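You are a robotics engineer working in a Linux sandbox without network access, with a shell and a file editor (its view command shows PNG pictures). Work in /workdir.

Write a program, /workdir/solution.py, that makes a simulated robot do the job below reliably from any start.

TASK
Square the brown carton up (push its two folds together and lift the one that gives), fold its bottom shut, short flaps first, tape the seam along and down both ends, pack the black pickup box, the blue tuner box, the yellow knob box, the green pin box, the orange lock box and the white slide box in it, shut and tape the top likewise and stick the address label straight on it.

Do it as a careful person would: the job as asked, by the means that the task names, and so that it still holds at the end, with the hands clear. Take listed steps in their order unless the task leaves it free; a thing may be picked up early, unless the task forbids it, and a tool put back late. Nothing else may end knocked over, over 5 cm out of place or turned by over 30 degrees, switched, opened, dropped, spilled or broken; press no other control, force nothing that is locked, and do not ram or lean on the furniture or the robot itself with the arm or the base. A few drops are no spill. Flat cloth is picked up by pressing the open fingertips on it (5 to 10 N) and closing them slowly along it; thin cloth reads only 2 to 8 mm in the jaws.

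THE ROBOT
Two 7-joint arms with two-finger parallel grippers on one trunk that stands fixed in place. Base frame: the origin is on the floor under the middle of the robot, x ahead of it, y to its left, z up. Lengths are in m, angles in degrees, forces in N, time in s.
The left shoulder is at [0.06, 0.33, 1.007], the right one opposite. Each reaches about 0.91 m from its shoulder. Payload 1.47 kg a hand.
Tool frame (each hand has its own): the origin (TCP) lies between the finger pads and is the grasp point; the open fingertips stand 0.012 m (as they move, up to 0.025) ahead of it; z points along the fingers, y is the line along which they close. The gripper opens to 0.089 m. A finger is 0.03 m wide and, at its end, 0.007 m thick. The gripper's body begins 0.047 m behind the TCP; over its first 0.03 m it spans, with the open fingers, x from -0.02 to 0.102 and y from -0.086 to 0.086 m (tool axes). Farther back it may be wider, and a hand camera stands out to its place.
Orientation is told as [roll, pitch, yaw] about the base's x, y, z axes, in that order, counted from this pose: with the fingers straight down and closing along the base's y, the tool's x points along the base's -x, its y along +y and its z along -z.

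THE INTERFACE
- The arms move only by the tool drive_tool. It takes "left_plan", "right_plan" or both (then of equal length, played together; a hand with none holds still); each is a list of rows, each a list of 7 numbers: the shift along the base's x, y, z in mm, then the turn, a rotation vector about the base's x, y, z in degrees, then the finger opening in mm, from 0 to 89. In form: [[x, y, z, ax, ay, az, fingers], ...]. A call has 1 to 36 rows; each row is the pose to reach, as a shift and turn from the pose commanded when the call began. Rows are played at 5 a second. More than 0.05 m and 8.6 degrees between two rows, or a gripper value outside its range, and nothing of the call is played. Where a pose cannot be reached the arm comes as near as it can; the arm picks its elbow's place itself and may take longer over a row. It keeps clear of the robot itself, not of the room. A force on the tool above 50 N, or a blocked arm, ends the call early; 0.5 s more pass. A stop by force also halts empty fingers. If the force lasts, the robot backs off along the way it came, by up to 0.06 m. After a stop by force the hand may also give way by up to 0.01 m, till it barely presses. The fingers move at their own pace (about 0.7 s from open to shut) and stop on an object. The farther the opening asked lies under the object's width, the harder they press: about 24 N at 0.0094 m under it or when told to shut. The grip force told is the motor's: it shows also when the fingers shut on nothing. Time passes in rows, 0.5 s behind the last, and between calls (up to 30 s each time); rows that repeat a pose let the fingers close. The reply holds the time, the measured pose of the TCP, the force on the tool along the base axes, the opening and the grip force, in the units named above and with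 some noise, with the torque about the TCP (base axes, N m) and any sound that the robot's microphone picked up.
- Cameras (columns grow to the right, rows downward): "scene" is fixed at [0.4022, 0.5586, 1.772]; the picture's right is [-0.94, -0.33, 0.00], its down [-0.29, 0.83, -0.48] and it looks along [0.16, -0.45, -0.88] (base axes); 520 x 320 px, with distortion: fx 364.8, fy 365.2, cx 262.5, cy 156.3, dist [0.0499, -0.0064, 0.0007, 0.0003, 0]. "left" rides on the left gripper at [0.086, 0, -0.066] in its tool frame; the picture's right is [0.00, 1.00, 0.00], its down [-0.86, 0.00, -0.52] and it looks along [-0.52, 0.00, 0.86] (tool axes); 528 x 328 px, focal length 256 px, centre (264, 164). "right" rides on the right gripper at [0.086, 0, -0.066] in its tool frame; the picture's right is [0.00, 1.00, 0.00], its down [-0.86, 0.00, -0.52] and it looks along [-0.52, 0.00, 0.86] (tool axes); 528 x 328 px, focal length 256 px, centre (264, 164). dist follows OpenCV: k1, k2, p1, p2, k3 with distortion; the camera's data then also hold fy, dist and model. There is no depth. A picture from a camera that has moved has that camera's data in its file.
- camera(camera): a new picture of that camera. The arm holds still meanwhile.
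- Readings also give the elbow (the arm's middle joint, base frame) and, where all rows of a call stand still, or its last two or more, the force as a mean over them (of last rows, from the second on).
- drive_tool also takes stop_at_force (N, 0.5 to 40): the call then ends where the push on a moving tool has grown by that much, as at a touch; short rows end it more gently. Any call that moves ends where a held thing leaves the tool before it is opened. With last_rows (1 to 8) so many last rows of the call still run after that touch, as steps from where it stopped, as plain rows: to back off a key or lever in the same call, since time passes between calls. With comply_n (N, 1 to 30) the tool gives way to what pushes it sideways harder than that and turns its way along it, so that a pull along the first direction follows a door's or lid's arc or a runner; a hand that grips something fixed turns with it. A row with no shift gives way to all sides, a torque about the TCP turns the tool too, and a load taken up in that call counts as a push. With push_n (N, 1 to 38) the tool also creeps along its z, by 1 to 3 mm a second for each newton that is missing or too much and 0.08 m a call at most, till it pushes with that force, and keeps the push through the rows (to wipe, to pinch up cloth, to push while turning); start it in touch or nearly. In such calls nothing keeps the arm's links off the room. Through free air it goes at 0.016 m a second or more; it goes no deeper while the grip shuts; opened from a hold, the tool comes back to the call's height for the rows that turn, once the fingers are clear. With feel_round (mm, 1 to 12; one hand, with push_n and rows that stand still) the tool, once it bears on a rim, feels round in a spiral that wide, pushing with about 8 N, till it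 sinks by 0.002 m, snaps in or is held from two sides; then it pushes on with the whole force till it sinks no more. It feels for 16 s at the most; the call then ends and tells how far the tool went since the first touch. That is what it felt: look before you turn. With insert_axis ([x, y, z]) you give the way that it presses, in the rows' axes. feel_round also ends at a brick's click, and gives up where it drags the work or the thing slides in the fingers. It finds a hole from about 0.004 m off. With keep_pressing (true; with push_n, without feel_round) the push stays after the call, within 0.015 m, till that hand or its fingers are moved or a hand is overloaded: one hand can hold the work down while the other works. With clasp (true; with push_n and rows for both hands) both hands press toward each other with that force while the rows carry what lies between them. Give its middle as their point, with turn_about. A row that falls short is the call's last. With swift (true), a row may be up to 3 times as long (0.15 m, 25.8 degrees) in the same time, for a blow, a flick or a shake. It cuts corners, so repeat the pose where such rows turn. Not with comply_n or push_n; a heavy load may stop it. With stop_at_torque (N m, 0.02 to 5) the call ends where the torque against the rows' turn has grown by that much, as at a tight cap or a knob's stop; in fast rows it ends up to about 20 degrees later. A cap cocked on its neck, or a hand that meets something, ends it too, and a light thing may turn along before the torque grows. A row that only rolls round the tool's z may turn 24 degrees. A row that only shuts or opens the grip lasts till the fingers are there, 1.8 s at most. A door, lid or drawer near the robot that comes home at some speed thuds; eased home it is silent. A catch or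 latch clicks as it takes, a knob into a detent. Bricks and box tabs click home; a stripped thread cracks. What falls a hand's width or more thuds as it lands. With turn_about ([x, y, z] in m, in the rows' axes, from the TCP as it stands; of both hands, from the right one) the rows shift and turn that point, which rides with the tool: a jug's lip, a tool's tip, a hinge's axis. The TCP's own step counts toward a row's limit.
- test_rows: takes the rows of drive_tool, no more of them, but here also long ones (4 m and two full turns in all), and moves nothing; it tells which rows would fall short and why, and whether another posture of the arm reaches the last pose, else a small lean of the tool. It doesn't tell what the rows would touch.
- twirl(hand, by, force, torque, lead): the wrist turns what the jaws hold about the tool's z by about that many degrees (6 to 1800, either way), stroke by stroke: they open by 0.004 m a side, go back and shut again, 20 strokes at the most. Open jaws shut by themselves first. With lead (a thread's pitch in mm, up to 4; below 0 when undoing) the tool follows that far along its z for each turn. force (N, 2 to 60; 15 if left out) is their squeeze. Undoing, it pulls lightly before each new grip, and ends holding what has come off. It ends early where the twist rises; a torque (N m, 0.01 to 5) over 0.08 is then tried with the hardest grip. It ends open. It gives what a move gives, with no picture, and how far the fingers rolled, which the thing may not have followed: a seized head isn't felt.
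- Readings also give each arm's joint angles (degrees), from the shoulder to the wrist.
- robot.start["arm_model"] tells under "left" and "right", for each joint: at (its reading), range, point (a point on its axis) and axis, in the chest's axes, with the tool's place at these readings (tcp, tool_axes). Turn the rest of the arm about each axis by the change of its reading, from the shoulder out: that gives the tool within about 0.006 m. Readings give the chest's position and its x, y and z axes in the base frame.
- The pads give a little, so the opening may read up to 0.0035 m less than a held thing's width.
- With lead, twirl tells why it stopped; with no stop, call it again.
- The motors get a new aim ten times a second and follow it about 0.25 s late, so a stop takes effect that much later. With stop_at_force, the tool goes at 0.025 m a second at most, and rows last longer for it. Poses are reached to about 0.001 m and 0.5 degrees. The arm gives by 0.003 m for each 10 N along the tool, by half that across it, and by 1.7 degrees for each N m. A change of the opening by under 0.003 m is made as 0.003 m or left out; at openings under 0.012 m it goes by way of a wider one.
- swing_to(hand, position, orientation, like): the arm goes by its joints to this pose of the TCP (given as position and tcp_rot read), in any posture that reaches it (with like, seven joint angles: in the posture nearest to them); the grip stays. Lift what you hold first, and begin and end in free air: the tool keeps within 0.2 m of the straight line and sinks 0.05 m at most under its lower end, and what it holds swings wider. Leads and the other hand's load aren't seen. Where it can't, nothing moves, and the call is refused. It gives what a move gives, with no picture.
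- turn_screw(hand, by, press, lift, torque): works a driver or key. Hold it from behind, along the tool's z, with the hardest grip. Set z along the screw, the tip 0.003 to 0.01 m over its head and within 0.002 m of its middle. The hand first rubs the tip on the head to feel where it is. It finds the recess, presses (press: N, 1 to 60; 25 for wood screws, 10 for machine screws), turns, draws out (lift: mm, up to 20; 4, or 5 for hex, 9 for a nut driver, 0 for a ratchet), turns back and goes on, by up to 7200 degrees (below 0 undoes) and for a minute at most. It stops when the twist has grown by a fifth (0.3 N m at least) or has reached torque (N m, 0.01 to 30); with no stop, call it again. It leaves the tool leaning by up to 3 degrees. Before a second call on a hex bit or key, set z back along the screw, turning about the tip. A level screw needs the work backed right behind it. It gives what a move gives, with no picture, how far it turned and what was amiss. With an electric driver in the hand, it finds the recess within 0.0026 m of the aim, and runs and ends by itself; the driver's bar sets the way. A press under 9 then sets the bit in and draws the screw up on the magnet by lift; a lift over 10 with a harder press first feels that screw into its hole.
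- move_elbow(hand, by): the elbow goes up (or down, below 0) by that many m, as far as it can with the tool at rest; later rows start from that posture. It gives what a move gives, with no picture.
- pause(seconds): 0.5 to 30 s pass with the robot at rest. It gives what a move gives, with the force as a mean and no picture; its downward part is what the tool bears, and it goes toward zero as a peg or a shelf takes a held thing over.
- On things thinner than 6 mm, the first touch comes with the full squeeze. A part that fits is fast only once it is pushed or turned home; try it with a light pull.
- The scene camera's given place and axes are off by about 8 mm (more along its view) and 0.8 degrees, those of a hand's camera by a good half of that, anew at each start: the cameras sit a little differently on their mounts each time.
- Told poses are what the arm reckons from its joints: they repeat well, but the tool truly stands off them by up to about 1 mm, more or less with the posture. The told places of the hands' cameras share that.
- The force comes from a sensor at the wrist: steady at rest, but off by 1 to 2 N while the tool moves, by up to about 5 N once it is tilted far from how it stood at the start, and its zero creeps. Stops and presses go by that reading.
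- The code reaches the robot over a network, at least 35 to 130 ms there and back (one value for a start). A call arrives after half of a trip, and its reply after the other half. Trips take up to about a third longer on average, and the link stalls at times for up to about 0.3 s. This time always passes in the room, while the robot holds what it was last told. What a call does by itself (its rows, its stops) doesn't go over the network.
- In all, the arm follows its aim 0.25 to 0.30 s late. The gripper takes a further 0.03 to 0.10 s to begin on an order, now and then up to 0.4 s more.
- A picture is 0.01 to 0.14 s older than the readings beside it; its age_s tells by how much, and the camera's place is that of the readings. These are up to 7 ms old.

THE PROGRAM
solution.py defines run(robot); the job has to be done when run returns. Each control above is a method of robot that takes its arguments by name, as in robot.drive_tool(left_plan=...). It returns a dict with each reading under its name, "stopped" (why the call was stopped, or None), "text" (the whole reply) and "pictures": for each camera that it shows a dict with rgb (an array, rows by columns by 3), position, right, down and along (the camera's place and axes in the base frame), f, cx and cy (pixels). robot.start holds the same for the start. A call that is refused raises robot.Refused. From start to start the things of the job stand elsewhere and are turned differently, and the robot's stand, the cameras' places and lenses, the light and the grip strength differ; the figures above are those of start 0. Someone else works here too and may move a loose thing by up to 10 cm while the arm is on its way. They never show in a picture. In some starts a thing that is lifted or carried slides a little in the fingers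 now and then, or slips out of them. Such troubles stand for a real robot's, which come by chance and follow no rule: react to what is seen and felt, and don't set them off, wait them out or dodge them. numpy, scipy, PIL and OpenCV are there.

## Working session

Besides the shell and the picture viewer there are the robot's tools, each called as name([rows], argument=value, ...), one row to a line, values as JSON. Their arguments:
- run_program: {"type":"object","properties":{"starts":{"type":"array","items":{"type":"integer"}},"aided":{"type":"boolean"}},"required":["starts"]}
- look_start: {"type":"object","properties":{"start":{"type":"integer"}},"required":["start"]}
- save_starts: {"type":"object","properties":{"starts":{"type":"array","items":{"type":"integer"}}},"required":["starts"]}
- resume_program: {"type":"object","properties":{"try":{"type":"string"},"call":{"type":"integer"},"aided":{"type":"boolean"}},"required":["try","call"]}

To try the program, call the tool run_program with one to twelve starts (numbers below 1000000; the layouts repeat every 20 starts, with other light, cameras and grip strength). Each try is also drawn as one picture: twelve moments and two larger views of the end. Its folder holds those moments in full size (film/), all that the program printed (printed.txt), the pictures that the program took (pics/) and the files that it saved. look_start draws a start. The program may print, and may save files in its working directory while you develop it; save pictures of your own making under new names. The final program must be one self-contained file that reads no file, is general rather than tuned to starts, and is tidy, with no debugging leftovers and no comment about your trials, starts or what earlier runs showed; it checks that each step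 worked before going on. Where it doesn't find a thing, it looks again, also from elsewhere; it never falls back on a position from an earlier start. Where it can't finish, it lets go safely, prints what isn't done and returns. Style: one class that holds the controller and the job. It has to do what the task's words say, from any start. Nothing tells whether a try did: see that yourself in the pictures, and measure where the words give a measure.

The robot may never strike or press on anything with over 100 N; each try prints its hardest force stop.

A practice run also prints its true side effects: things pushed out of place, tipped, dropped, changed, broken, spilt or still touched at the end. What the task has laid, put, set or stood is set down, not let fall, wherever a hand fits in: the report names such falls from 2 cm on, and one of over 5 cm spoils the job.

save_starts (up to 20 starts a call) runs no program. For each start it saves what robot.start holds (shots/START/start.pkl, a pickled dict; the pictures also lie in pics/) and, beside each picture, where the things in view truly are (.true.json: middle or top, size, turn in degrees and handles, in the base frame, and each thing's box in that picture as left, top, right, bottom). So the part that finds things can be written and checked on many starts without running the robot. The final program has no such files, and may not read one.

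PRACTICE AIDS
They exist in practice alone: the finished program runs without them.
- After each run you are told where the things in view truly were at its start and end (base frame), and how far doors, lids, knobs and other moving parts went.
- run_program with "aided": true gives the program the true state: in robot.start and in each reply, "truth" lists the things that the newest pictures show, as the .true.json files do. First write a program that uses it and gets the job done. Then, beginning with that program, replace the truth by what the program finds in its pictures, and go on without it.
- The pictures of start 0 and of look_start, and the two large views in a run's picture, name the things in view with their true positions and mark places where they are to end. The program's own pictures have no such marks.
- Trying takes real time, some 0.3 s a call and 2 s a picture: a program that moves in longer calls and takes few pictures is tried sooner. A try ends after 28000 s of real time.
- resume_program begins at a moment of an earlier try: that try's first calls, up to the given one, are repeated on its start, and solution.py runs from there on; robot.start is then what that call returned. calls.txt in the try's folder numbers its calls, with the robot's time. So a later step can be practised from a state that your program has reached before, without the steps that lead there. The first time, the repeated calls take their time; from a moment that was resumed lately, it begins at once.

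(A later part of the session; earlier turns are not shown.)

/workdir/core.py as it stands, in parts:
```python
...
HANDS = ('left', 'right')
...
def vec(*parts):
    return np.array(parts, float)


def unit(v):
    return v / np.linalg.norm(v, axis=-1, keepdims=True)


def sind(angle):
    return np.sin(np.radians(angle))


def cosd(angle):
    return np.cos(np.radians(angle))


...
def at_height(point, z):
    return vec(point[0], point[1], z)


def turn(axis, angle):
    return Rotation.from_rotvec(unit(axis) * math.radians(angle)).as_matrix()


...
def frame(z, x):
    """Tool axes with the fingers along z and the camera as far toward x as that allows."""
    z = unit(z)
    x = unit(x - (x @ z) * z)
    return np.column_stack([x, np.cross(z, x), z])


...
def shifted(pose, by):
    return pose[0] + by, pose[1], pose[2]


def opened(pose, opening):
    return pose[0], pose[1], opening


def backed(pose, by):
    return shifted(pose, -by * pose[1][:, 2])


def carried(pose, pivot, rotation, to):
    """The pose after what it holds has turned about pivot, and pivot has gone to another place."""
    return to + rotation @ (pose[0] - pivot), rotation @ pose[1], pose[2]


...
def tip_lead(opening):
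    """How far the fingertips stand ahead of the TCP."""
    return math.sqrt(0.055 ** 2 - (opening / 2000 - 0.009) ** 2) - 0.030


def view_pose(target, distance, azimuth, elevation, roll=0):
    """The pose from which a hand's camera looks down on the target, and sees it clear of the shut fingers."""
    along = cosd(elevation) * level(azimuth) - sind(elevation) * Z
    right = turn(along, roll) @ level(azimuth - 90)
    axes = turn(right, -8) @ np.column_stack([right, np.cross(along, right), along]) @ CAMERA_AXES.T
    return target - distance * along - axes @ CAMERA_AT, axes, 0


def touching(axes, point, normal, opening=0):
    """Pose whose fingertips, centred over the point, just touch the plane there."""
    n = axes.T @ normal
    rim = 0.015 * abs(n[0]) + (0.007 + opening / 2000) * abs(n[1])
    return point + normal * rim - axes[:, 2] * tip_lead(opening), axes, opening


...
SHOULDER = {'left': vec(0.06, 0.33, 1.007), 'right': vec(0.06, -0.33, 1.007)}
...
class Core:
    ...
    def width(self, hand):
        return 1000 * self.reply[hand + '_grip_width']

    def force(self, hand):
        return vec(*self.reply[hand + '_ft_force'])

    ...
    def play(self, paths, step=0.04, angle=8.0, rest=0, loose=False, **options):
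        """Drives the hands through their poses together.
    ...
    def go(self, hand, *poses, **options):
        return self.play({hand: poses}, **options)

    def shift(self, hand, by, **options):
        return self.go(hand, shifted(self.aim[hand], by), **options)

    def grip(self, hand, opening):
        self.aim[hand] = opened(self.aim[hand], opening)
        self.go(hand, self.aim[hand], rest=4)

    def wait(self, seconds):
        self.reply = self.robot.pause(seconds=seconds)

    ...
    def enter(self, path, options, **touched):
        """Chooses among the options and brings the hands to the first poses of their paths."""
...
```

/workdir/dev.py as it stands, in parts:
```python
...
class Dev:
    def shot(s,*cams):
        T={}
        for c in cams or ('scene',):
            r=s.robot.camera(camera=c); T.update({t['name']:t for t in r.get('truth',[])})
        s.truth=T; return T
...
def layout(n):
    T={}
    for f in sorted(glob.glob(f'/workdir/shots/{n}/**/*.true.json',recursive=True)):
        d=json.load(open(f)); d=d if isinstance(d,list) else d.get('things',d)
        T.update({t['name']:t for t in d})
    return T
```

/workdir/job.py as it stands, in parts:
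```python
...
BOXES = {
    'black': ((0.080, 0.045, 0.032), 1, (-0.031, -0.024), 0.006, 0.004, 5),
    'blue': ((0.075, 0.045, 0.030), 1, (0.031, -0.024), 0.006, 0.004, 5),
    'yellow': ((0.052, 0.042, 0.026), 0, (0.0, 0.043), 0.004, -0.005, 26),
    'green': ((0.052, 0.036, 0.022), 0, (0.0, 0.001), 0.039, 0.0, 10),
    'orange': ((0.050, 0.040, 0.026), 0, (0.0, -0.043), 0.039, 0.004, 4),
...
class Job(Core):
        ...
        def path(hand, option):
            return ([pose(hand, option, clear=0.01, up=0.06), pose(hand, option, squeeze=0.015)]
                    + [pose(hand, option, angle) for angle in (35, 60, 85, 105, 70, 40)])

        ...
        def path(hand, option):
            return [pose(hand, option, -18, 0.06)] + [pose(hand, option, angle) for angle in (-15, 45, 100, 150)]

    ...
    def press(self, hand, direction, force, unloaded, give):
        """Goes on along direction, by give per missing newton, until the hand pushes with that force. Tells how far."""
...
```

View /workdir/v/a.png

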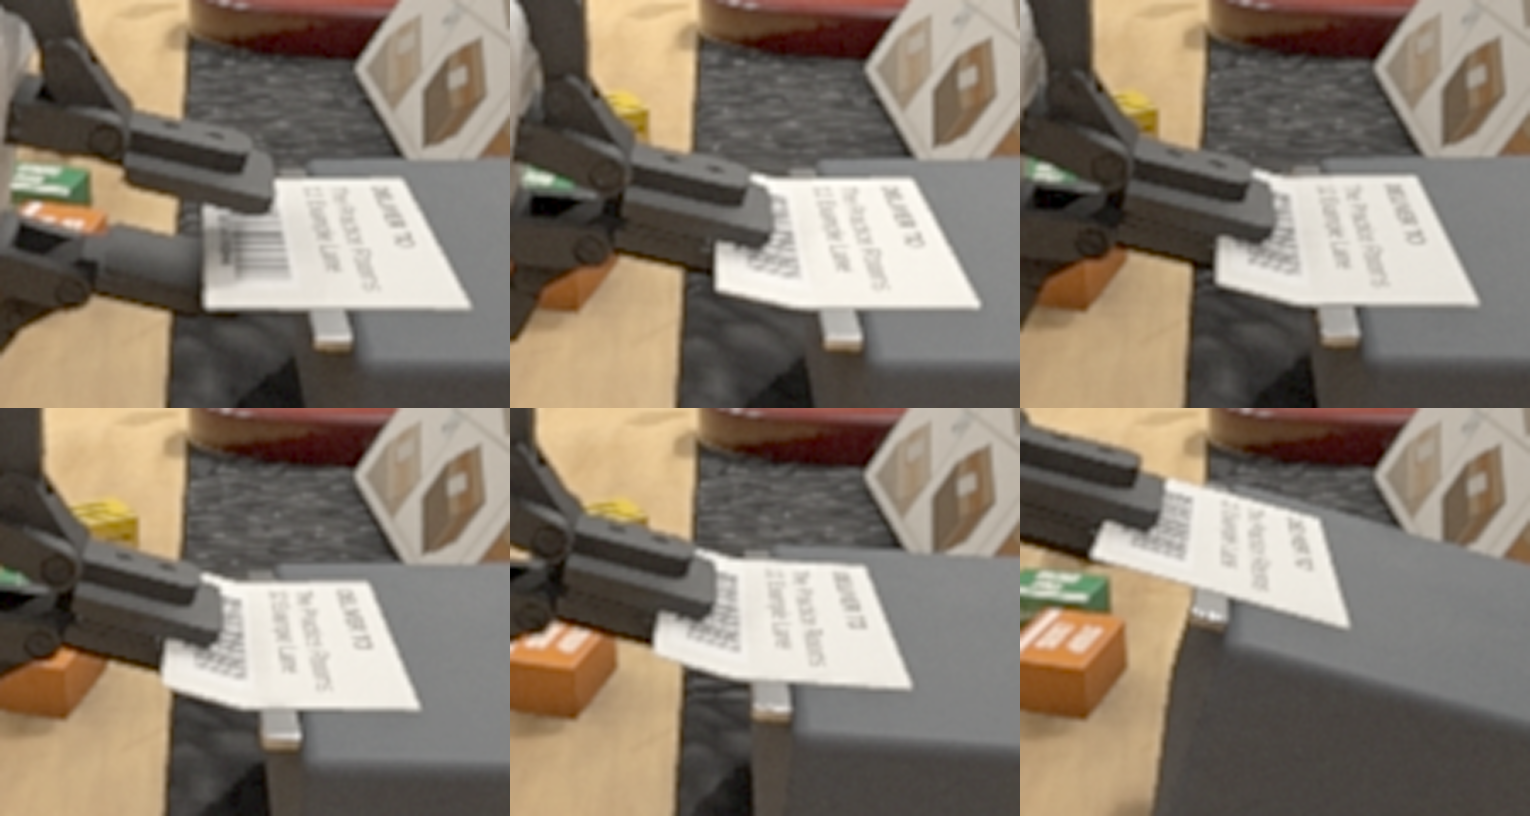

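```bash
cd /workdir
cat > solution.py <<'EOF'
import sys; sys.path.insert(0,'/workdir')
from job import *
from dev import Dev,layout
class J(Dev,Job): pass
def run(robot):
    s=J(robot); T=layout(0); L=vec(*T['address label']['centre'])
    s.aim['left']=opened(s.aim['left'],0); s.aim['right']=opened(s.aim['right'],0)
    def look(tag):
        T=s.shot('right'); t=T.get('address label',{}); print(tag,t.get('centre'),t.get('tilt'),t.get('foot_top_z'),'feeder',T.get('label feeder',{}).get('centre'),'F',s.force('left'),'w',s.width('left'),[l for l in s.reply['text'].split('\n') if 'heard' in l])
    hinge=L-.010*X; p0=s.aim['left']
    for t in (30,45,60):
        s.go('left',*[carried(p0,hinge,turn(Y,a-15),hinge) for a in (t-10,t-5,t)],rest=1); look(f'tilt {t}')
    for k in range(12):
        s.shift('left',.003*(vec(-.5,0,.87) if k<2 else vec(-.2,0,1)),rest=1); look(f'pull {k}')
        if abs(s.force('left')[2])>9: break
EOF
```

```text
(no output)
```

resume_program(try="runs/052_start0", call=21, aided=true)

```text
start 0: the program crashed; ended at 32 s after 5 calls; force stops 0; side effects: sh label is still touched; picture: runs/053_start0/film.png
truly, at the start (base frame, m): brown carton middle [0.517, -0.08, 0.852], turned -62.0 degrees; black pickup box middle [0.469, 0.255, 0.866], turned -174.0 degrees; brown carton inside top [0.482, -0.099, 0.923], turned -62.0 degrees; blue tuner box middle [0.467, 0.383, 0.865], turned -179.0 degrees; yellow knob box middle [0.62, 0.334, 0.863], turned 26.0 degrees; green pin box middle [0.602, 0.229, 0.861], turned -17.0 degrees; orange lock box middle [0.621, 0.158, 0.863], turned -105.0 degrees; white slide box middle [0.532, 0.122, 0.865], turned 39.0 degrees; address label middle [0.72, 0.039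, 0.932], turned -90.0 degrees; brown carton left bottom flap middle [0.432, -0.086, 0.858], turned to 0.0 degrees (shut 90.0, open 0.0); brown carton front bottom flap middle [0.445, -0.119, 0.852], turned to 0.0 degrees (shut 90.0, open 0.0); brown carton left wall middle [0.5, -0.049, 0.858], turned to 2.0 degrees (shut 90.0, open 0.0); brown carton back bottom flap middle [0.511, -0.242, 0.861], turned to 0.0 degrees (shut 90.0, open 0.0); brown carton left top flap middle [0.568, -0.013, 0.858], turned to 0.0 degrees (shut 90.0, open 0.0); brown carton back wall middle [0.583, -0.204, 0.861], turned to 178.0 degrees (shut 90.0, open 0.0); brown carton front top flap middle [0.588, -0.042, 0.852], turned to 0.0 degrees (shut 90.0, open 0.0)
truly, at the end (base frame, m): brown carton middle [0.517, -0.08, 0.852], turned -62.0 degrees; black pickup box middle [0.469, 0.255, 0.866], turned -174.0 degrees; brown carton inside top [0.482, -0.099, 0.923], turned -62.0 degrees; blue tuner box middle [0.467, 0.383, 0.865], turned -179.0 degrees; yellow knob box middle [0.62, 0.334, 0.863], turned 26.0 degrees; green pin box middle [0.602, 0.229, 0.861], turned -17.0 degrees; orange lock box middle [0.621, 0.158, 0.863], turned -105.0 degrees; white slide box middle [0.532, 0.122, 0.865], turned 39.0 degrees; address label middle [0.723, 0.038, 0.939], turned -90.0 degrees; label feeder middle [0.772, 0.038, 0.893], turned -90.0 degrees; brown carton back top flap middle [0.654, -0.165, 0.861], turned to 0.0 degrees (shut 90.0, open 0.0); brown carton front top flap middle [0.588, -0.042, 0.852], turned to 0.0 degrees (shut 90.0, open 0.0); brown carton left top flap middle [0.568, -0.013, 0.858], turned to 0.0 degrees (shut 90.0, open 0.0); brown carton back wall middle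 [0.583, -0.204, 0.861], turned to 178.0 degrees (shut 90.0, open 0.0); brown carton left wall middle [0.5, -0.049, 0.858], turned to 2.0 degrees (shut 90.0, open 0.0); brown carton back bottom flap middle [0.511, -0.242, 0.861], turned to 0.0 degrees (shut 90.0, open 0.0)
truly, parts that move: brown carton left bottom flap turns from 90 (shut) to 0 (open) degrees: 0 at the start, 0 to 0 on the way, 0 at the end; brown carton front bottom flap turns from 90 (shut) to 0 (open) degrees: 0 at the start, 0 to 0 on the way, 0 at the end; brown carton left wall turns from 90 (shut) to 0 (open) degrees: 2 at the start, 2 to 2 on the way, 2 at the end; brown carton back bottom flap turns from 90 (shut) to 0 (open) degrees: 0 at the start, 0 to 0 on the way, 0 at the end; brown carton left top flap turns from 90 (shut) to 0 (open) degrees: 0 at the start, 0 to 0 on the way, 0 at the end; brown carton back wall turns from 90 (shut) to 0 (open) degrees: 178 at the start, 178 to 178 on the way, 178 at the end; brown carton front top flap turns from 90 (shut) to 0 (open) degrees: 0 at the start, 0 to 0 on the way, 0 at the end; brown carton back top flap turns from 90 (shut) to 0 (open) degrees: 0 at the start, 0 to 0 on the way, 0 at the end
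tilt 30 [0.721, 0.039, 0.936] 0 [0.931, 0.942] feeder [0.773, 0.039, 0.893] F [ 2.7 -1.9  5.9] w 0.3 []
tilt 45 [0.723, 0.039, 0.938] 0 [0.931, 0.946] feeder [0.773, 0.039, 0.893] F [ 0.3 -0.8  6.9] w 0.3 []
Traceback (most recent call last):
  File "solution.py", line 12, in run
    s.go('left',*[carried(p0,hinge,turn(Y,a-15),hinge) for a in (t-10,t-5,t)],rest=1); look(f'tilt {t}')
    ~~~~^^^^^^^^^^^^^^^^^^^^^^^^^^^^^^^^^^^^^^^^^^^^^^^^^^^^^^^^^^^^^^^^^^^^^^^^^^^^^
  File "/workdir/core.py", line 324, in go
    return self.play({hand: poses}, **options)
           ~~~~~~~~~^^^^^^^^^^^^^^^^^^^^^^^^^^
  File "/workdir/core.py", line 319, in play
    raise RuntimeError(f'a move ended early ({why or short.group(0)})')
RuntimeError: a move ended early (row 3: the arm is stretched; short by 0.005 m and 8.0)
```

```bash
cd /workdir && sed -i 's/for t in (30,45,60):/for t in (30,45):/; s/vec(-.5,0,.87) if k<2 else vec(-.2,0,1)/vec(-.5,0,.87)/; s/>9: break/>11: break/' solution.py
```

```text
(no output)
```

resume_program(try="runs/052_start0", call=21, aided=true)

```text
start 0: the program ran to its end; ended at 39 s after 18 calls; force stops 0; side effects: sh label is still touched; picture: runs/054_start0/film.png
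truly, at the start (base frame, m): brown carton middle [0.517, -0.08, 0.852], turned -62.0 degrees; black pickup box middle [0.469, 0.255, 0.866], turned -174.0 degrees; brown carton inside top [0.482, -0.099, 0.923], turned -62.0 degrees; blue tuner box middle [0.467, 0.383, 0.865], turned -179.0 degrees; yellow knob box middle [0.62, 0.334, 0.863], turned 26.0 degrees; green pin box middle [0.602, 0.229, 0.861], turned -17.0 degrees; orange lock box middle [0.621, 0.158, 0.863], turned -105.0 degrees; white slide box middle [0.532, 0.122, 0.865], turned 39.0 degrees; address label middle [0.72, 0.039, 0.932], turned -90.0 degrees; brown carton left bottom flap middle [0.432, -0.086, 0.858], turned to 0.0 degrees (shut 90.0, open 0.0); brown carton front bottom flap middle [0.445, -0.119, 0.852], turned to 0.0 degrees (shut 90.0, open 0.0); brown carton left wall middle [0.5, -0.049, 0.858], turned to 2.0 degrees (shut 90.0, open 0.0); brown carton back bottom flap middle [0.511, -0.242, 0.861], turned to 0.0 degrees (shut 90.0, open 0.0); brown carton left top flap middle [0.568, -0.013, 0.858], turned to 0.0 degrees (shut 90.0, open 0.0); brown carton back wall middle [0.583, -0.204, 0.861], turned to 178.0 degrees (shut 90.0, open 0.0); brown carton front top flap middle [0.588, -0.042, 0.852], turned to 0.0 degrees (shut 90.0, open 0.0)
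truly, at the end (base frame, m): black pickup box middle [0.469, 0.255, 0.866], turned -174.0 degrees; blue tuner box middle [0.467, 0.383, 0.865], turned -179.0 degrees; yellow knob box middle [0.62, 0.334, 0.863], turned 26.0 degrees; green pin box middle [0.602, 0.229, 0.861], turned -17.0 degrees; orange lock box middle [0.621, 0.158, 0.863], turned -105.0 degrees; white slide box middle [0.532, 0.122, 0.865], turned 39.0 degrees; address label middle [0.712, 0.041, 0.94], turned -91.0 degrees; label feeder middle [0.762, 0.04, 0.894], turned -91.0 degrees; brown carton back top flap middle [0.654, -0.165, 0.861], turned to 0.0 degrees (shut 90.0, open 0.0); brown carton left top flap middle [0.568, -0.013, 0.858], turned to 0.0 degrees (shut 90.0, open 0.0); brown carton front top flap middle [0.588, -0.042, 0.852], turned to 0.0 degrees (shut 90.0, open 0.0); brown carton back wall middle [0.583, -0.204, 0.861], turned to 178.0 degrees (shut 90.0, open 0.0); brown carton left wall middle [0.5, -0.049, 0.858], turned to 2.0 degrees (shut 90.0, open 0.0); brown carton left bottom flap middle [0.432, -0.086, 0.858], turned to 0.0 degrees (shut 90.0, open 0.0); carton leaflet middle [0.881, 0.278, 0.963], turned -90.0 degrees; red tape gun middle [0.598, -0.415, 0.879], turned 12.0 degrees
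truly, parts that move: brown carton left bottom flap turns from 90 (shut) to 0 (open) degrees: 0 at the start, 0 to 0 on the way, 0 at the end; brown carton front bottom flap turns from 90 (shut) to 0 (open) degrees: 0 at the start, 0 to 0 on the way, 0 at the end; brown carton left wall turns from 90 (shut) to 0 (open) degrees: 2 at the start, 2 to 2 on the way, 2 at the end; brown carton back bottom flap turns from 90 (shut) to 0 (open) degrees: 0 at the start, 0 to 0 on the way, 0 at the end; brown carton left top flap turns from 90 (shut) to 0 (open) degrees: 0 at the start, 0 to 0 on the way, 0 at the end; brown carton back wall turns from 90 (shut) to 0 (open) degrees: 178 at the start, 178 to 178 on the way, 178 at the end; brown carton front top flap turns from 90 (shut) to 0 (open) degrees: 0 at the start, 0 to 0 on the way, 0 at the end; brown carton back top flap turns from 90 (shut) to 0 (open) degrees: 0 at the start, 0 to 0 on the way, 0 at the end
tilt 30 [0.721, 0.039, 0.936] 0 [0.931, 0.941] feeder [0.773, 0.039, 0.893] F [ 2.2 -1.3  6.2] w 0.3 []
tilt 45 [0.723, 0.039, 0.938] 0 [0.931, 0.946] feeder [0.773, 0.039, 0.893] F [ 2.2 -2.4  6.2] w 0.3 []
pull 0 [0.723, 0.039, 0.938] 0 [0.931, 0.946] feeder [0.773, 0.039, 0.893] F [ 5.4 -2.2  4.6] w 0.3 []
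pull 1 [0.723, 0.039, 0.938] 0 [0.931, 0.946] feeder [0.773, 0.039, 0.893] F [10.3 -4.3 -0.1] w 0.3 []
pull 2 [0.721, 0.039, 0.939] 0 [0.931, 0.946] feeder [0.772, 0.039, 0.893] F [11.7 -3.7 -3.4] w 0.3 []
pull 3 [0.72, 0.04, 0.939] 0 [0.931, 0.946] feeder [0.77, 0.039, 0.893] F [10.6 -2.9 -5.5] w 0.3 []
pull 4 [0.717, 0.04, 0.939] 0 [0.931, 0.946] feeder [0.767, 0.039, 0.893] F [ 7.7 -1.2 -7.5] w 0.3 []
pull 5 [0.714, 0.041, 0.939] 0 [0.931, 0.947] feeder [0.764, 0.04, 0.893] F [  5.8  -0.3 -10.6] w 0.3 []
pull 6 [0.712, 0.041, 0.94] 0 [0.932, 0.947] feeder [0.762, 0.04, 0.894] F [  5.5  -0.5 -12.3] w 0.3 []
```

```bash
cd /workdir && python3 - <<'EOF'
from dev import *
for n in range(20):
    L=vec(*layout(n)['address label']['centre']); print(n,L[:2],[round(float(np.linalg.norm((L-SHOULDER[h])[:2])),2) for h in HANDS],end=' | ')
EOF
echo 0 > /tmp/variant
cat > solution.py <<'EOF'
import sys; sys.path.insert(0,'/workdir')
from job import *
from dev import Dev,layout
class J(Dev,Job): quiet=True
def run(robot):
    v=int(open('/tmp/variant').read()); open('/tmp/variant','w').write(str(v+1))
    s=J(robot); T={t['name']:t for t in robot.start['truth']}; L=vec(*T['address label']['centre'])
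    for b in BOXES:
        t=[T[k] for k in T if k.startswith(b+' ')][0]; s.blocks[b]=(vec(*t['centre']),t['yaw'],vec(*t['size'])/2)
    s.blocks['feeder']=(at_height(L+vec(.053,0,0),.891),0,vec(.06,.06,.04))
    s.play({h:[opened(s.aim[h],0)] for h in HANDS},rest=4)
    def look(tag):
        T=s.shot('right'); t=T.get('address label',{}); print(v,tag,t.get('centre'),t.get('tilt'),t.get('foot_top_z'),'fd',T.get('label feeder',{}).get('centre'),'F',(s.force('left')-F0).round(1),[l for l in s.reply['text'].split('\n') if 'heard' in l])
    depth,tilt0=[(.012,0),(.007,10),(.012,15)][v]
    def pinch(side,opening=0,tilt=tilt0):
        z=cosd(tilt)*X-sind(tilt)*Z
        return L-.01*X+.001*Z-z*(.02-depth+tip_lead(0)),frame(z,side*Y),opening
    def path(h,o):
        if h=='left': return [backed(pinch(o,24),.05),pinch(o,24)]+([pinch(o,0,45),pinch(o,0,88)] if v==2 else [])
        return [view_pose(L-.03*X,.26,90,22,o)]
    o=s.enter(path,{'left':[1,-1],'right':[90,-90,0,180]},feeder=1)['left']
    s.go('left',pinch(o,24),step=.01,rest=2); F0=s.force('left')
    s.grip('left',0); look('shut')
    if v==2:
        for t in (40,60,75,88): s.go('left',pinch(o,0,t),angle=4,rest=1); look(f'tilt {t}')
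    for k in range(6):
        s.shift('left',.003*[-X,unit(Z+.6*X),Z][v],rest=1); look(f'pull {k}')
        if np.linalg.norm(s.force('left')-F0)>12: break
EOF
```

```text
0 [0.72  0.039] [0.72, 0.76] | 1 [ 0.77  -0.061] [0.81, 0.76] | 2 [ 0.72  -0.011] [0.74, 0.73] | 3 [0.77  0.039] [0.77, 0.8] | 4 [ 0.62  -0.111] [0.71, 0.6] | 5 [ 0.82  -0.061] [0.85, 0.81] | 6 [ 0.82  -0.011] [0.83, 0.82] | 7 [ 0.62  -0.061] [0.68, 0.62] | 8 [ 0.77  -0.011] [0.79, 0.78] | 9 [ 0.82  -0.061] [0.85, 0.81] | 10 [ 0.67  -0.061] [0.72, 0.67] | 11 [ 0.77  -0.161] [0.86, 0.73] | 12 [ 0.77  -0.161] [0.86, 0.73] | 13 [ 0.67  -0.111] [0.75, 0.65] | 14 [ 0.62  -0.111] [0.71, 0.6] | 15 [ 0.72  -0.111] [0.79, 0.7] | 16 [ 0.67  -0.011] [0.7, 0.69] | 17 [ 0.67  -0.111] [0.75, 0.65] | 18 [ 0.72  -0.061] [0.77, 0.71] | 19 [ 0.62  -0.011] [0.66, 0.64] | 
```

run_program(starts=[7,16,19], aided=true)

```text
start 7: the program ran to its end; ended at 27 s after 26 calls; force stops 0; side effects: sh label is still touched; picture: runs/055_start7/film.png
truly, at the start (base frame, m): brown carton middle [0.395, -0.191, 0.852], turned -87.0 degrees; black pickup box middle [0.423, 0.243, 0.866], turned 18.0 degrees; brown carton inside top [0.356, -0.193, 0.923], turned -87.0 degrees; blue tuner box middle [0.434, 0.005, 0.865], turned -100.0 degrees; yellow knob box middle [0.523, 0.013, 0.863], turned -83.0 degrees; green pin box middle [0.455, 0.174, 0.861], turned -3.0 degrees; orange lock box middle [0.391, 0.111, 0.863], turned 15.0 degrees; white slide box middle [0.536, 0.144, 0.865], turned 0.0 degrees; address label middle [0.62, -0.061, 0.932], turned -90.0 degrees; brown carton left bottom flap middle [0.316, -0.159, 0.858], turned to 0.0 degrees (shut 90.0, open 0.0); brown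 carton left wall middle [0.394, -0.156, 0.858], turned to 2.0 degrees (shut 90.0, open 0.0); brown carton front bottom flap middle [0.314, -0.195, 0.852], turned to 0.0 degrees (shut 90.0, open 0.0); brown carton left top flap middle [0.471, -0.152, 0.858], turned to 0.0 degrees (shut 90.0, open 0.0); brown carton back bottom flap middle [0.321, -0.334, 0.861], turned to 0.0 degrees (shut 90.0, open 0.0); brown carton front top flap middle [0.477, -0.187, 0.852], turned to 0.0 degrees (shut 90.0, open 0.0); brown carton back wall middle [0.402, -0.33, 0.861], turned to 178.0 degrees (shut 90.0, open 0.0)
truly, at the end (base frame, m): brown carton middle [0.395, -0.191, 0.852], turned -87.0 degrees; black pickup box middle [0.423, 0.243, 0.866], turned 18.0 degrees; blue tuner box middle [0.434, 0.005, 0.865], turned -100.0 degrees; yellow knob box middle [0.523, 0.013, 0.863], turned -83.0 degrees; green pin box middle [0.455, 0.174, 0.861], turned -3.0 degrees; orange lock box middle [0.391, 0.111, 0.863], turned 15.0 degrees; white slide box middle [0.536, 0.144, 0.865], turned 0.0 degrees; address label middle [0.628, -0.061, 0.944], turned -90.0 degrees; label feeder middle [0.677, -0.061, 0.899], turned -90.0 degrees; brown carton front top flap middle [0.477, -0.187, 0.852], turned to 0.0 degrees (shut 90.0, open 0.0); brown carton left top flap middle [0.471, -0.152, 0.858], turned to 0.0 degrees (shut 90.0, open 0.0); brown carton back top flap middle [0.483, -0.327, 0.861], turned to 0.0 degrees (shut 90.0, open 0.0); brown carton left wall middle [0.394, -0.156, 0.858], turned to 2.0 degrees (shut 90.0, open 0.0); brown carton back wall middle [0.402, -0.33, 0.861], turned to 178.0 degrees (shut 90.0, open 0.0); brown carton left bottom flap middle [0.316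, -0.159, 0.858], turned to 0.0 degrees (shut 90.0, open 0.0); brown carton front bottom flap middle [0.314, -0.195, 0.852], turned to 0.0 degrees (shut 90.0, open 0.0)
truly, parts that move: brown carton left bottom flap turns from 90 (shut) to 0 (open) degrees: 0 at the start, 0 to 0 on the way, 0 at the end; brown carton left wall turns from 90 (shut) to 0 (open) degrees: 2 at the start, 2 to 2 on the way, 2 at the end; brown carton front bottom flap turns from 90 (shut) to 0 (open) degrees: 0 at the start, 0 to 0 on the way, 0 at the end; brown carton left top flap turns from 90 (shut) to 0 (open) degrees: 0 at the start, 0 to 0 on the way, 0 at the end; brown carton back bottom flap turns from 90 (shut) to 0 (open) degrees: 0 at the start, 0 to 0 on the way, 0 at the end; brown carton front top flap turns from 90 (shut) to 0 (open) degrees: 0 at the start, 0 to 0 on the way, 0 at the end; brown carton back wall turns from 90 (shut) to 0 (open) degrees: 178 at the start, 178 to 178 on the way, 178 at the end; brown carton back top flap turns from 90 (shut) to 0 (open) degrees: 0 at the start, 0 to 0 on the way, 0 at the end
1 shut [0.62, -0.061, 0.933] 0 [0.931, 0.936] fd [0.673, -0.061, 0.893] F [ 0.5 -1.6  0. ] []
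1 pull 0 [0.62, -0.061, 0.934] 0 [0.931, 0.936] fd [0.673, -0.061, 0.893] F [-2.4  1.1 -3.2] []
1 pull 1 [0.622, -0.061, 0.936] 1 [0.933, 0.94] fd [0.674, -0.061, 0.895] F [-2.8  0.2 -8.2] []
1 pull 2 [0.624, -0.061, 0.939] 3 [0.935, 0.943] fd [0.675, -0.061, 0.896] F [-2.5 -0.5 -8.3] []
1 pull 3 [0.625, -0.061, 0.941] 4 [0.936, 0.945] fd [0.676, -0.061, 0.897] F [-3.5  1.7 -7.7] []
1 pull 4 [0.627, -0.061, 0.943] 5 [0.938, 0.948] fd [0.676, -0.061, 0.898] F [-0.7  0.4 -9.5] []
1 pull 5 [0.628, -0.061, 0.944] 5 [0.939, 0.95] fd [0.677, -0.061, 0.899] F [-0.5  0.  -9.3] []

start 16: the program ran to its end; ended at 44 s after 40 calls; force stops 0; side effects: sh gun is still touched; picture: runs/055_start16/film.png
truly, at the start (base frame, m): brown carton middle [0.472, -0.083, 0.852], turned -88.0 degrees; black pickup box middle [0.396, 0.118, 0.866], turned 175.0 degrees; brown carton inside top [0.432, -0.085, 0.923], turned -88.0 degrees; blue tuner box middle [0.406, 0.261, 0.865], turned -121.0 degrees; yellow knob box middle [0.486, 0.154, 0.863], turned 68.0 degrees; green pin box middle [0.518, 0.287, 0.861], turned -5.0 degrees; orange lock box middle [0.586, 0.069, 0.863], turned -110.0 degrees; white slide box middle [0.603, 0.203, 0.865], turned -82.0 degrees; address label middle [0.67, -0.011, 0.932], turned -90.0 degrees; brown carton front bottom flap middle [0.391, -0.087, 0.852], turned to 0.0 degrees (shut 90.0, open 0.0); brown carton back bottom flap middle [0.397, -0.226, 0.861], turned to 0.0 degrees (shut 90.0, open 0.0); brown carton left bottom flap middle [0.393, -0.051, 0.858], turned to 0.0 degrees (shut 90.0, open 0.0); brown carton back wall middle [0.478, -0.223, 0.861], turned to 178.0 degrees (shut 90.0, open 0.0);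 brown carton left wall middle [0.47, -0.048, 0.858], turned to 2.0 degrees (shut 90.0, open 0.0); brown carton left top flap middle [0.548, -0.045, 0.858], turned to 0.0 degrees (shut 90.0, open 0.0); brown carton front top flap middle [0.553, -0.079, 0.852], turned to 0.0 degrees (shut 90.0, open 0.0)
truly, at the end (base frame, m): brown carton middle [0.472, -0.083, 0.852], turned -88.0 degrees; black pickup box middle [0.396, 0.118, 0.866], turned 175.0 degrees; brown carton inside top [0.432, -0.085, 0.923], turned -88.0 degrees; blue tuner box middle [0.406, 0.261, 0.865], turned -121.0 degrees; yellow knob box middle [0.486, 0.154, 0.863], turned 68.0 degrees; green pin box middle [0.518, 0.287, 0.861], turned -5.0 degrees; orange lock box middle [0.586, 0.069, 0.863], turned -110.0 degrees; white slide box middle [0.603, 0.203, 0.865], turned -82.0 degrees; address label middle [0.67, -0.011, 0.931], turned -90.0 degrees; label feeder middle [0.723, -0.011, 0.893], turned -90.0 degrees; brown carton back top flap middle [0.559, -0.219, 0.861], turned to 0.0 degrees (shut 90.0, open 0.0); brown carton front top flap middle [0.553, -0.079, 0.852], turned to 0.0 degrees (shut 90.0, open 0.0); brown carton left top flap middle [0.548, -0.045, 0.858], turned to 0.0 degrees (shut 90.0, open 0.0); brown carton back wall middle [0.478, -0.223, 0.861], turned to 178.0 degrees (shut 90.0, open 0.0); brown carton left wall middle [0.47, -0.048, 0.858], turned to 2.0 degrees (shut 90.0, open 0.0); brown carton back bottom flap middle [0.397, -0.226, 0.861], turned to 0.0 degrees (shut 90.0, open 0.0)
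truly, parts that move: brown carton front bottom flap turns from 90 (shut) to 0 (open) degrees: 0 at the start, 0 to 0 on the way, 0 at the end; brown carton back bottom flap turns from 90 (shut) to 0 (open) degrees: 0 at the start, 0 to 0 on the way, 0 at the end; brown carton left bottom flap turns from 90 (shut) to 0 (open) degrees: 0 at the start, 0 to 0 on the way, 0 at the end; brown carton back wall turns from 90 (shut) to 0 (open) degrees: 178 at the start, 178 to 178 on the way, 178 at the end; brown carton left wall turns from 90 (shut) to 0 (open) degrees: 2 at the start, 2 to 2 on the way, 2 at the end; brown carton left top flap turns from 90 (shut) to 0 (open) degrees: 0 at the start, 0 to 0 on the way, 0 at the end; brown carton front top flap turns from 90 (shut) to 0 (open) degrees: 0 at the start, 0 to 0 on the way, 0 at the end; brown carton back top flap turns from 90 (shut) to 0 (open) degrees: 0 at the start, 0 to 0 on the way, 0 at the end
   run: [-1, 0] cost 13.5 L 12.7 R 0.7 gap 78
       l: strain 0.6@3.0/4 q=[15, 55, 38, 42, -32, 88, -50] short 7 feeder 37@0.5 | r: strain 0.1@0.0/1 q=[-35, 48, 32, 93, 66, 83, -132] short 0 table 34@0.0
2 shut [0.67, -0.011, 0.934] 0 [0.931, 0.937] fd [0.723, -0.011, 0.893] F [-0.4 -0.3  0.2] []
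2 tilt 40 [0.672, -0.011, 0.938] 0 [0.931, 0.945] fd [0.723, -0.011, 0.893] F [-0.6 -0.7 -0.2] []
2 tilt 60 [0.675, -0.011, 0.94] 0 [0.931, 0.949] fd [0.723, -0.011, 0.893] F [-0.5 -1.2  0.1] []
2 tilt 75 [0.677, -0.011, 0.941] 0 [0.931, 0.951] fd [0.723, -0.011, 0.893] F [-0.6 -1.3  0.5] []
2 tilt 88 [0.679, -0.011, 0.942] 0 [0.931, 0.952] fd [0.723, -0.011, 0.893] F [-2.2  0.2  0.9] []
2 pull 0 [0.679, -0.011, 0.942] 0 [0.931, 0.952] fd [0.723, -0.011, 0.893] F [-0.2 -1.2 -2.9] []
2 pull 1 [0.679, -0.011, 0.942] 0 [0.931, 0.952] fd [0.723, -0.011, 0.893] F [-0.7 -0.6 -5.3] []
2 pull 2 [0.68, -0.011, 0.942] 0 [0.931, 0.952] fd [0.723, -0.011, 0.893] F [-1.7  0.7 -5.7] []
2 pull 3 [0.68, -0.011, 0.942] 0 [0.931, 0.952] fd [0.723, -0.011, 0.893] F [-0.4 -0.3 -6.2] []
2 pull 4 [0.67, -0.011, 0.931] 0 [0.931, 0.932] fd [0.723, -0.011, 0.893] F [-1.1 -0.6  0.4] []
2 pull 5 [0.67, -0.011, 0.931] 0 [0.931, 0.932] fd [0.723, -0.011, 0.893] F [-0.6 -0.7  0.9] []

start 19: the program ran to its end; ended at 23 s after 23 calls; force stops 0; side effects: sh label is still touched; picture: runs/055_start19/film.png
truly, at the start (base frame, m): brown carton middle [0.432, -0.105, 0.852], turned -68.0 degrees; black pickup box middle [0.367, 0.112, 0.866], turned -23.0 degrees; brown carton inside top [0.395, -0.12, 0.923], turned -68.0 degrees; blue tuner box middle [0.398, 0.319, 0.865], turned 33.0 degrees; yellow knob box middle [0.52, 0.08, 0.863], turned 166.0 degrees; green pin box middle [0.374, 0.201, 0.861], turned -113.0 degrees; orange lock box middle [0.527, 0.291, 0.863], turned -166.0 degrees; white slide box middle [0.542, 0.162, 0.865], turned -52.0 degrees; address label middle [0.62, -0.011, 0.932], turned -90.0 degrees; brown carton left bottom flap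 middle [0.347, -0.102, 0.858], turned to 0.0 degrees (shut 90.0, open 0.0); brown carton front bottom flap middle [0.356, -0.136, 0.852], turned to 0.0 degrees (shut 90.0, open 0.0); brown carton left wall middle [0.419, -0.073, 0.858], turned to 2.0 degrees (shut 90.0, open 0.0); brown carton back bottom flap middle [0.409, -0.265, 0.861], turned to 0.0 degrees (shut 90.0, open 0.0); brown carton back wall middle [0.484, -0.235, 0.861], turned to 178.0 degrees (shut 90.0, open 0.0); brown carton left top flap middle [0.49, -0.043, 0.858], turned to 0.0 degrees (shut 90.0, open 0.0); brown carton front top flap middle [0.507, -0.075, 0.852], turned to 0.0 degrees (shut 90.0, open 0.0)
truly, at the end (base frame, m): brown carton middle [0.432, -0.105, 0.852], turned -68.0 degrees; black pickup box middle [0.367, 0.112, 0.866], turned -23.0 degrees; brown carton inside top [0.395, -0.12, 0.923], turned -68.0 degrees; blue tuner box middle [0.398, 0.319, 0.865], turned 33.0 degrees; yellow knob box middle [0.52, 0.08, 0.863], turned 166.0 degrees; green pin box middle [0.374, 0.201, 0.861], turned -113.0 degrees; orange lock box middle [0.527, 0.291, 0.863], turned -166.0 degrees; white slide box middle [0.542, 0.162, 0.865], turned -52.0 degrees; address label middle [0.607, -0.009, 0.932], turned -91.0 degrees; label feeder middle [0.66, -0.01, 0.893], turned -91.0 degrees; brown carton left top flap middle [0.49, -0.043, 0.858], turned to 0.0 degrees (shut 90.0, open 0.0); brown carton front top flap middle [0.507, -0.075, 0.852], turned to 0.0 degrees (shut 90.0, open 0.0); brown carton back top flap middle [0.56, -0.204, 0.861], turned to 0.0 degrees (shut 90.0, open 0.0); brown carton back wall middle [0.484, -0.235, 0.861], turned to 178.0 degrees (shut 90.0, open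 0.0); brown carton left wall middle [0.419, -0.073, 0.858], turned to 2.0 degrees (shut 90.0, open 0.0); brown carton back bottom flap middle [0.409, -0.265, 0.861], turned to 0.0 degrees (shut 90.0, open 0.0)
truly, parts that move: brown carton left bottom flap turns from 90 (shut) to 0 (open) degrees: 0 at the start, 0 to 0 on the way, 0 at the end; brown carton front bottom flap turns from 90 (shut) to 0 (open) degrees: 0 at the start, 0 to 0 on the way, 0 at the end; brown carton left wall turns from 90 (shut) to 0 (open) degrees: 2 at the start, 2 to 2 on the way, 2 at the end; brown carton back bottom flap turns from 90 (shut) to 0 (open) degrees: 0 at the start, 0 to 0 on the way, 0 at the end; brown carton back wall turns from 90 (shut) to 0 (open) degrees: 178 at the start, 178 to 178 on the way, 178 at the end; brown carton left top flap turns from 90 (shut) to 0 (open) degrees: 0 at the start, 0 to 0 on the way, 0 at the end; brown carton front top flap turns from 90 (shut) to 0 (open) degrees: 0 at the start, 0 to 0 on the way, 0 at the end; brown carton back top flap turns from 90 (shut) to 0 (open) degrees: 0 at the start, 0 to 0 on the way, 0 at the end
0 shut [0.62, -0.011, 0.932] 0 [0.931, 0.932] fd [0.673, -0.011, 0.893] F [ 1.3 -1.9  0. ] []
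0 pull 0 [0.62, -0.011, 0.932] 0 [0.931, 0.932] fd [0.673, -0.011, 0.893] F [ 4.3 -0.8 -0.1] []
0 pull 1 [0.619, -0.011, 0.932] 0 [0.931, 0.932] fd [0.672, -0.011, 0.893] F [ 8.6 -2.8 -0.1] []
0 pull 2 [0.617, -0.01, 0.932] 0 [0.931, 0.932] fd [0.67, -0.011, 0.893] F [11.  -2.5 -0.1] []
0 pull 3 [0.613, -0.01, 0.932] 0 [0.931, 0.932] fd [0.666, -0.011, 0.893] F [ 8.8 -0.6 -0.1] []
0 pull 4 [0.611, -0.009, 0.932] 0 [0.931, 0.932] fd [0.664, -0.01, 0.893] F [ 9.3 -1.4 -0.3] []
0 pull 5 [0.607, -0.009, 0.932] 0 [0.931, 0.932] fd [0.66, -0.01, 0.893] F [7.7 0.  0.2] []
```

```bash
cd /workdir
cat > solution.py <<'EOF'
import sys; sys.path.insert(0,'/workdir')
from job import *
from dev import Dev,layout
class J(Dev,Job): quiet=True
def run(robot):
    s=J(robot); T={t['name']:t for t in robot.start['truth']}; L=vec(*T['address label']['centre'])
    for b in BOXES:
        t=[T[k] for k in T if k.startswith(b+' ')][0]; s.blocks[b]=(vec(*t['centre']),t['yaw'],vec(*t['size'])/2)
    s.blocks['feeder']=(at_height(L+vec(.053,0,0),.891),0,vec(.06,.06,.04)); s.blocks['gun']=(at_height(L+vec(-.12,-.46,0),.879),3,vec(.17,.08,.029))
    s.play({h:[opened(s.aim[h],0)] for h in HANDS},rest=4)
    def look(tag):
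        T=s.shot('left','right'); t=T.get('address label',{}); print(tag,t.get('centre'),t.get('tilt'),t.get('foot_top_z'),'fd',T.get('label feeder',{}).get('centre'),'F',(s.force('left')-F0).round(1),s.reply['left_grip_force'],[l for l in s.reply['text'].split('\n') if not l.startswith(('left_','right_','chest','clock'))])
    def pinch(side,opening=0,tilt=15,depth=.016):
        z=cosd(tilt)*X-sind(tilt)*Z
        return L-.01*X+.001*Z-z*(.02-depth+tip_lead(0)),frame(z,side*Y),opening
    def hold(o,up): return touching(frame(vec(*o[:2],-1),o[2]*X),L+vec(.05,-.02,up),Z)
    def path(h,o):
        if h=='left': return [backed(pinch(o,24),.05),pinch(o,24)]
        return [hold(o,.05),hold(o,0)]
    o=s.enter(path,{'left':[1,-1],'right':[(.3,.8,1),(.3,.8,-1),(.6,.6,1)]},feeder=0)
    b=s.force('right'); s.go('right',hold(o['right'],0),step=.008); s.press('right',-Z,20,b,.0004)
    s.go('left',pinch(o['left'],24),step=.01,rest=2); F0=s.force('left')
    s.grip('left',0); look('shut')
    for k in range(10):
        s.shift('left',.003*unit(vec(-1,0,.6)),rest=1); look(f'pull {k}')
        if np.linalg.norm(s.force('left')-F0)>32: break
EOF
```

```text
(no output)
```

run_program(starts=[19], aided=true)

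```text
start 19: the program ran to its end; ended at 47 s after 57 calls; force stops 0; side effects: sh label feed is still touched; picture: runs/056_start19/film.png
truly, at the start (base frame, m): brown carton middle [0.432, -0.105, 0.852], turned -68.0 degrees; black pickup box middle [0.367, 0.112, 0.866], turned -23.0 degrees; brown carton inside top [0.395, -0.12, 0.923], turned -68.0 degrees; blue tuner box middle [0.398, 0.319, 0.865], turned 33.0 degrees; yellow knob box middle [0.52, 0.08, 0.863], turned 166.0 degrees; green pin box middle [0.374, 0.201, 0.861], turned -113.0 degrees; orange lock box middle [0.527, 0.291, 0.863], turned -166.0 degrees; white slide box middle [0.542, 0.162, 0.865], turned -52.0 degrees; address label middle [0.62, -0.011, 0.932], turned -90.0 degrees; brown carton left bottom flap middle [0.347, -0.102, 0.858], turned to 0.0 degrees (shut 90.0, open 0.0); brown carton front bottom flap middle [0.356, -0.136, 0.852], turned to 0.0 degrees (shut 90.0, open 0.0); brown carton left wall middle [0.419, -0.073, 0.858], turned to 2.0 degrees (shut 90.0, open 0.0); brown carton back bottom flap middle [0.409, -0.265, 0.861], turned to 0.0 degrees (shut 90.0, open 0.0); brown carton back wall middle [0.484, -0.235, 0.861], turned to 178.0 degrees (shut 90.0, open 0.0); brown carton left top flap middle [0.49, -0.043, 0.858], turned to 0.0 degrees (shut 90.0, open 0.0); brown carton front top flap middle [0.507, -0.075, 0.852], turned to 0.0 degrees (shut 90.0, open 0.0)
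truly, at the end (base frame, m): brown carton middle [0.432, -0.105, 0.852], turned -68.0 degrees; black pickup box middle [0.367, 0.112, 0.866], turned -23.0 degrees; blue tuner box middle [0.398, 0.319, 0.865], turned 33.0 degrees; yellow knob box middle [0.52, 0.08, 0.863], turned 166.0 degrees; green pin box middle [0.374, 0.201, 0.861], turned -113.0 degrees; orange lock box middle [0.527, 0.291, 0.863], turned -166.0 degrees; white slide box middle [0.542, 0.162, 0.865], turned -52.0 degrees; address label middle [0.617, -0.007, 0.932], turned -91.0 degrees; label feeder middle [0.67, -0.009, 0.893], turned -91.0 degrees; brown carton left top flap middle [0.49, -0.043, 0.858], turned to 0.0 degrees (shut 90.0, open 0.0); brown carton front top flap middle [0.507, -0.075, 0.852], turned to 0.0 degrees (shut 90.0, open 0.0); brown carton left wall middle [0.419, -0.073, 0.858], turned to 2.0 degrees (shut 90.0, open 0.0); brown carton left bottom flap middle [0.347, -0.102, 0.858], turned to 0.0 degrees (shut 90.0, open 0.0); brown carton back wall middle [0.484, -0.235, 0.861], turned to 178.0 degrees (shut 90.0, open 0.0); brown carton front bottom flap middle [0.356, -0.136, 0.852], turned to 0.0 degrees (shut 90.0, open 0.0); single coil pickup middle [0.915, 0.004, 0.863], turned -82.0 degrees
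truly, parts that move: brown carton left bottom flap turns from 90 (shut) to 0 (open) degrees: 0 at the start, 0 to 0 on the way, 0 at the end; brown carton front bottom flap turns from 90 (shut) to 0 (open) degrees: 0 at the start, 0 to 0 on the way, 0 at the end; brown carton left wall turns from 90 (shut) to 0 (open) degrees: 2 at the start, 2 to 2 on the way, 2 at the end; brown carton back bottom flap turns from 90 (shut) to 0 (open) degrees: 0 at the start, 0 to 0 on the way, 0 at the end; brown carton back wall turns from 90 (shut) to 0 (open) degrees: 178 at the start, 178 to 178 on the way, 178 at the end; brown carton left top flap turns from 90 (shut) to 0 (open) degrees: 0 at the start, 0 to 0 on the way, 0 at the end; brown carton front top flap turns from 90 (shut) to 0 (open) degrees: 0 at the start, 0 to 0 on the way, 0 at the end; brown carton back top flap turns from 90 (shut) to 0 (open) degrees: 0 at the start, 0 to 0 on the way, 0 at the end
   posture asked [ -2.   1.  34.  96.   7.  73. -45.] got [ 17.   1.  15.  96.   7.  74. -45.]
shut [0.62, -0.011, 0.934] 0 [0.931, 0.937] fd [0.673, -0.011, 0.893] F [-3.5  3.1  0.2] 23.5 ["left joints allow a turn about the tool's z of: [360.0, -140.0]"]
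pull 0 [0.62, -0.011, 0.934] 0 [0.931, 0.937] fd [0.673, -0.011, 0.893] F [ 3.5 -1.2 -4.2] 23.3 ["left joints allow a turn about the tool's z of: [360.0, -140.0]"]
pull 1 [0.62, -0.011, 0.934] 0 [0.931, 0.937] fd [0.673, -0.011, 0.893] F [10.2 -3.3 -6.3] 24.0 ["left joints allow a turn about the tool's z of: [360.0, -140.0]"]
pull 2 [0.62, -0.011, 0.934] 0 [0.931, 0.938] fd [0.673, -0.011, 0.893] F [14.6 -4.2 -8.4] 23.9 ["left joints allow a turn about the tool's z of: [360.0, -140.0]"]
pull 3 [0.62, -0.011, 0.934] 0 [0.931, 0.938] fd [0.673, -0.011, 0.893] F [ 18.5  -5.4 -11.8] 23.3 ["left joints allow a turn about the tool's z of: [360.0, -140.0]"]
pull 4 [0.619, -0.009, 0.934] 0 [0.931, 0.938] fd [0.672, -0.01, 0.893] F [ 20.   -4.4 -13.5] 23.8 ["left joints allow a turn about the tool's z of: [360.0, -140.0]"]
pull 5 [0.618, -0.008, 0.935] 0 [0.931, 0.938] fd [0.671, -0.009, 0.893] F [ 19.9  -2.1 -14.8] 23.9 ["left joints allow a turn about the tool's z of: [360.0, -140.0]"]
pull 6 [0.618, -0.008, 0.935] 0 [0.931, 0.939] fd [0.67, -0.009, 0.893] F [ 21.   -1.2 -14.8] 22.8 ["left joints allow a turn about the tool's z of: [360.0, -140.0]"]
pull 7 [0.618, -0.007, 0.936] 0 [0.931, 0.941] fd [0.67, -0.009, 0.893] F [ 19.4  -1.2 -15.9] 24.7 ["left joints allow a turn about the tool's z of: [240.0, -140.0]"]
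pull 8 [0.618, -0.008, 0.937] 0 [0.931, 0.943] fd [0.67, -0.009, 0.893] F [ 17.5   0.4 -13.8] 23.9 ["left joints allow a turn about the tool's z of: [240.0, -140.0]"]
pull 9 [0.617, -0.007, 0.932] 0 [0.931, 0.932] fd [0.67, -0.009, 0.893] F [ 0.   0.3 -0.7] 22.9 ["left joints allow a turn about the tool's z of: [240.0, -140.0]"]
```

```bash
cd /workdir && tail -12 runs/056_start19/calls.txt | tr '\n' ';'
cat > solution.py <<'EOF'
import sys; sys.path.insert(0,'/workdir')
from job import *
from dev import Dev,layout
class J(Dev,Job): quiet=True
def run(robot):
    s=J(robot); T={t['name']:t for t in robot.start['truth']}; L=vec(*T['address label']['centre'])
    for b in BOXES:
        t=[T[k] for k in T if k.startswith(b+' ')][0]; s.blocks[b]=(vec(*t['centre']),t['yaw'],vec(*t['size'])/2)
    s.blocks['feeder']=(at_height(L+vec(.053,0,0),.891),0,vec(.06,.06,.04)); s.blocks['gun']=(at_height(L+vec(-.12,-.46,0),.879),3,vec(.17,.08,.029))
    s.play({h:[opened(s.aim[h],0)] for h in HANDS},rest=4)
    H='right'
    def look(tag):
        T=s.shot('left'); t=T.get('address label',{}); print(tag,t.get('centre'),t.get('tilt'),t.get('foot_top_z'),'fd',T.get('label feeder',{}).get('centre'),'F',(s.force(H)-F0).round(1),[l for l in s.reply['text'].split('\n') if not l.startswith(('left','right','chest','clock'))])
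    def pinch(side,opening=0,tilt=10,depth=.017):
        z=cosd(tilt)*X-sind(tilt)*Z
        return L-.01*X+.0005*Z-z*(.02-depth+tip_lead(0)),frame(z,side*Y),opening
    def path(h,o):
        if h==H: return [backed(pinch(o,24),.05),pinch(o,24),pinch(o,0,-6),pinch(o,0,40)]
        return [view_pose(L-.03*X,.24,-90,22,o)]
    o=s.enter(path,{H:[1,-1],'left':[90,-90,0,180]},feeder=0)[H]
    s.go(H,pinch(o,24),step=.01,rest=2); F0=s.force(H)
    s.grip(H,0); look('shut'); p=s.aim[H]
    for tag,d,w in (('back',-.005*X,8),('side',.006*Y,1),('side2',-.006*Y,1),('up',.004*Z,8),('down',-.004*Z,1),('push',.003*X,1)):
        s.go(H,shifted(p,d),rest=1); s.wait(w); look(tag); s.go(H,p)
    s.go(H,pinch(o,0,-6),rest=2); look('bent down')
    s.go(H,pinch(o,0,40),rest=2); s.shift(H,.003*unit(Z-X)); s.wait(10); look('bent up')
    s.grip(H,24); look('open'); s.go(H,backed(s.aim[H],.03),step=.005); look('away')
EOF
```

```text
46 41.8 s camera;47 41.8 s camera;48 42.9 s drive_tool;49 42.9 s camera;50 43.0 s camera;51 44.0 s drive_tool;52 44.0 s camera;53 44.1 s camera;54 45.6 s drive_tool;55 46.4 s drive_tool;56 46.4 s camera;57 46.5 s camera;
```

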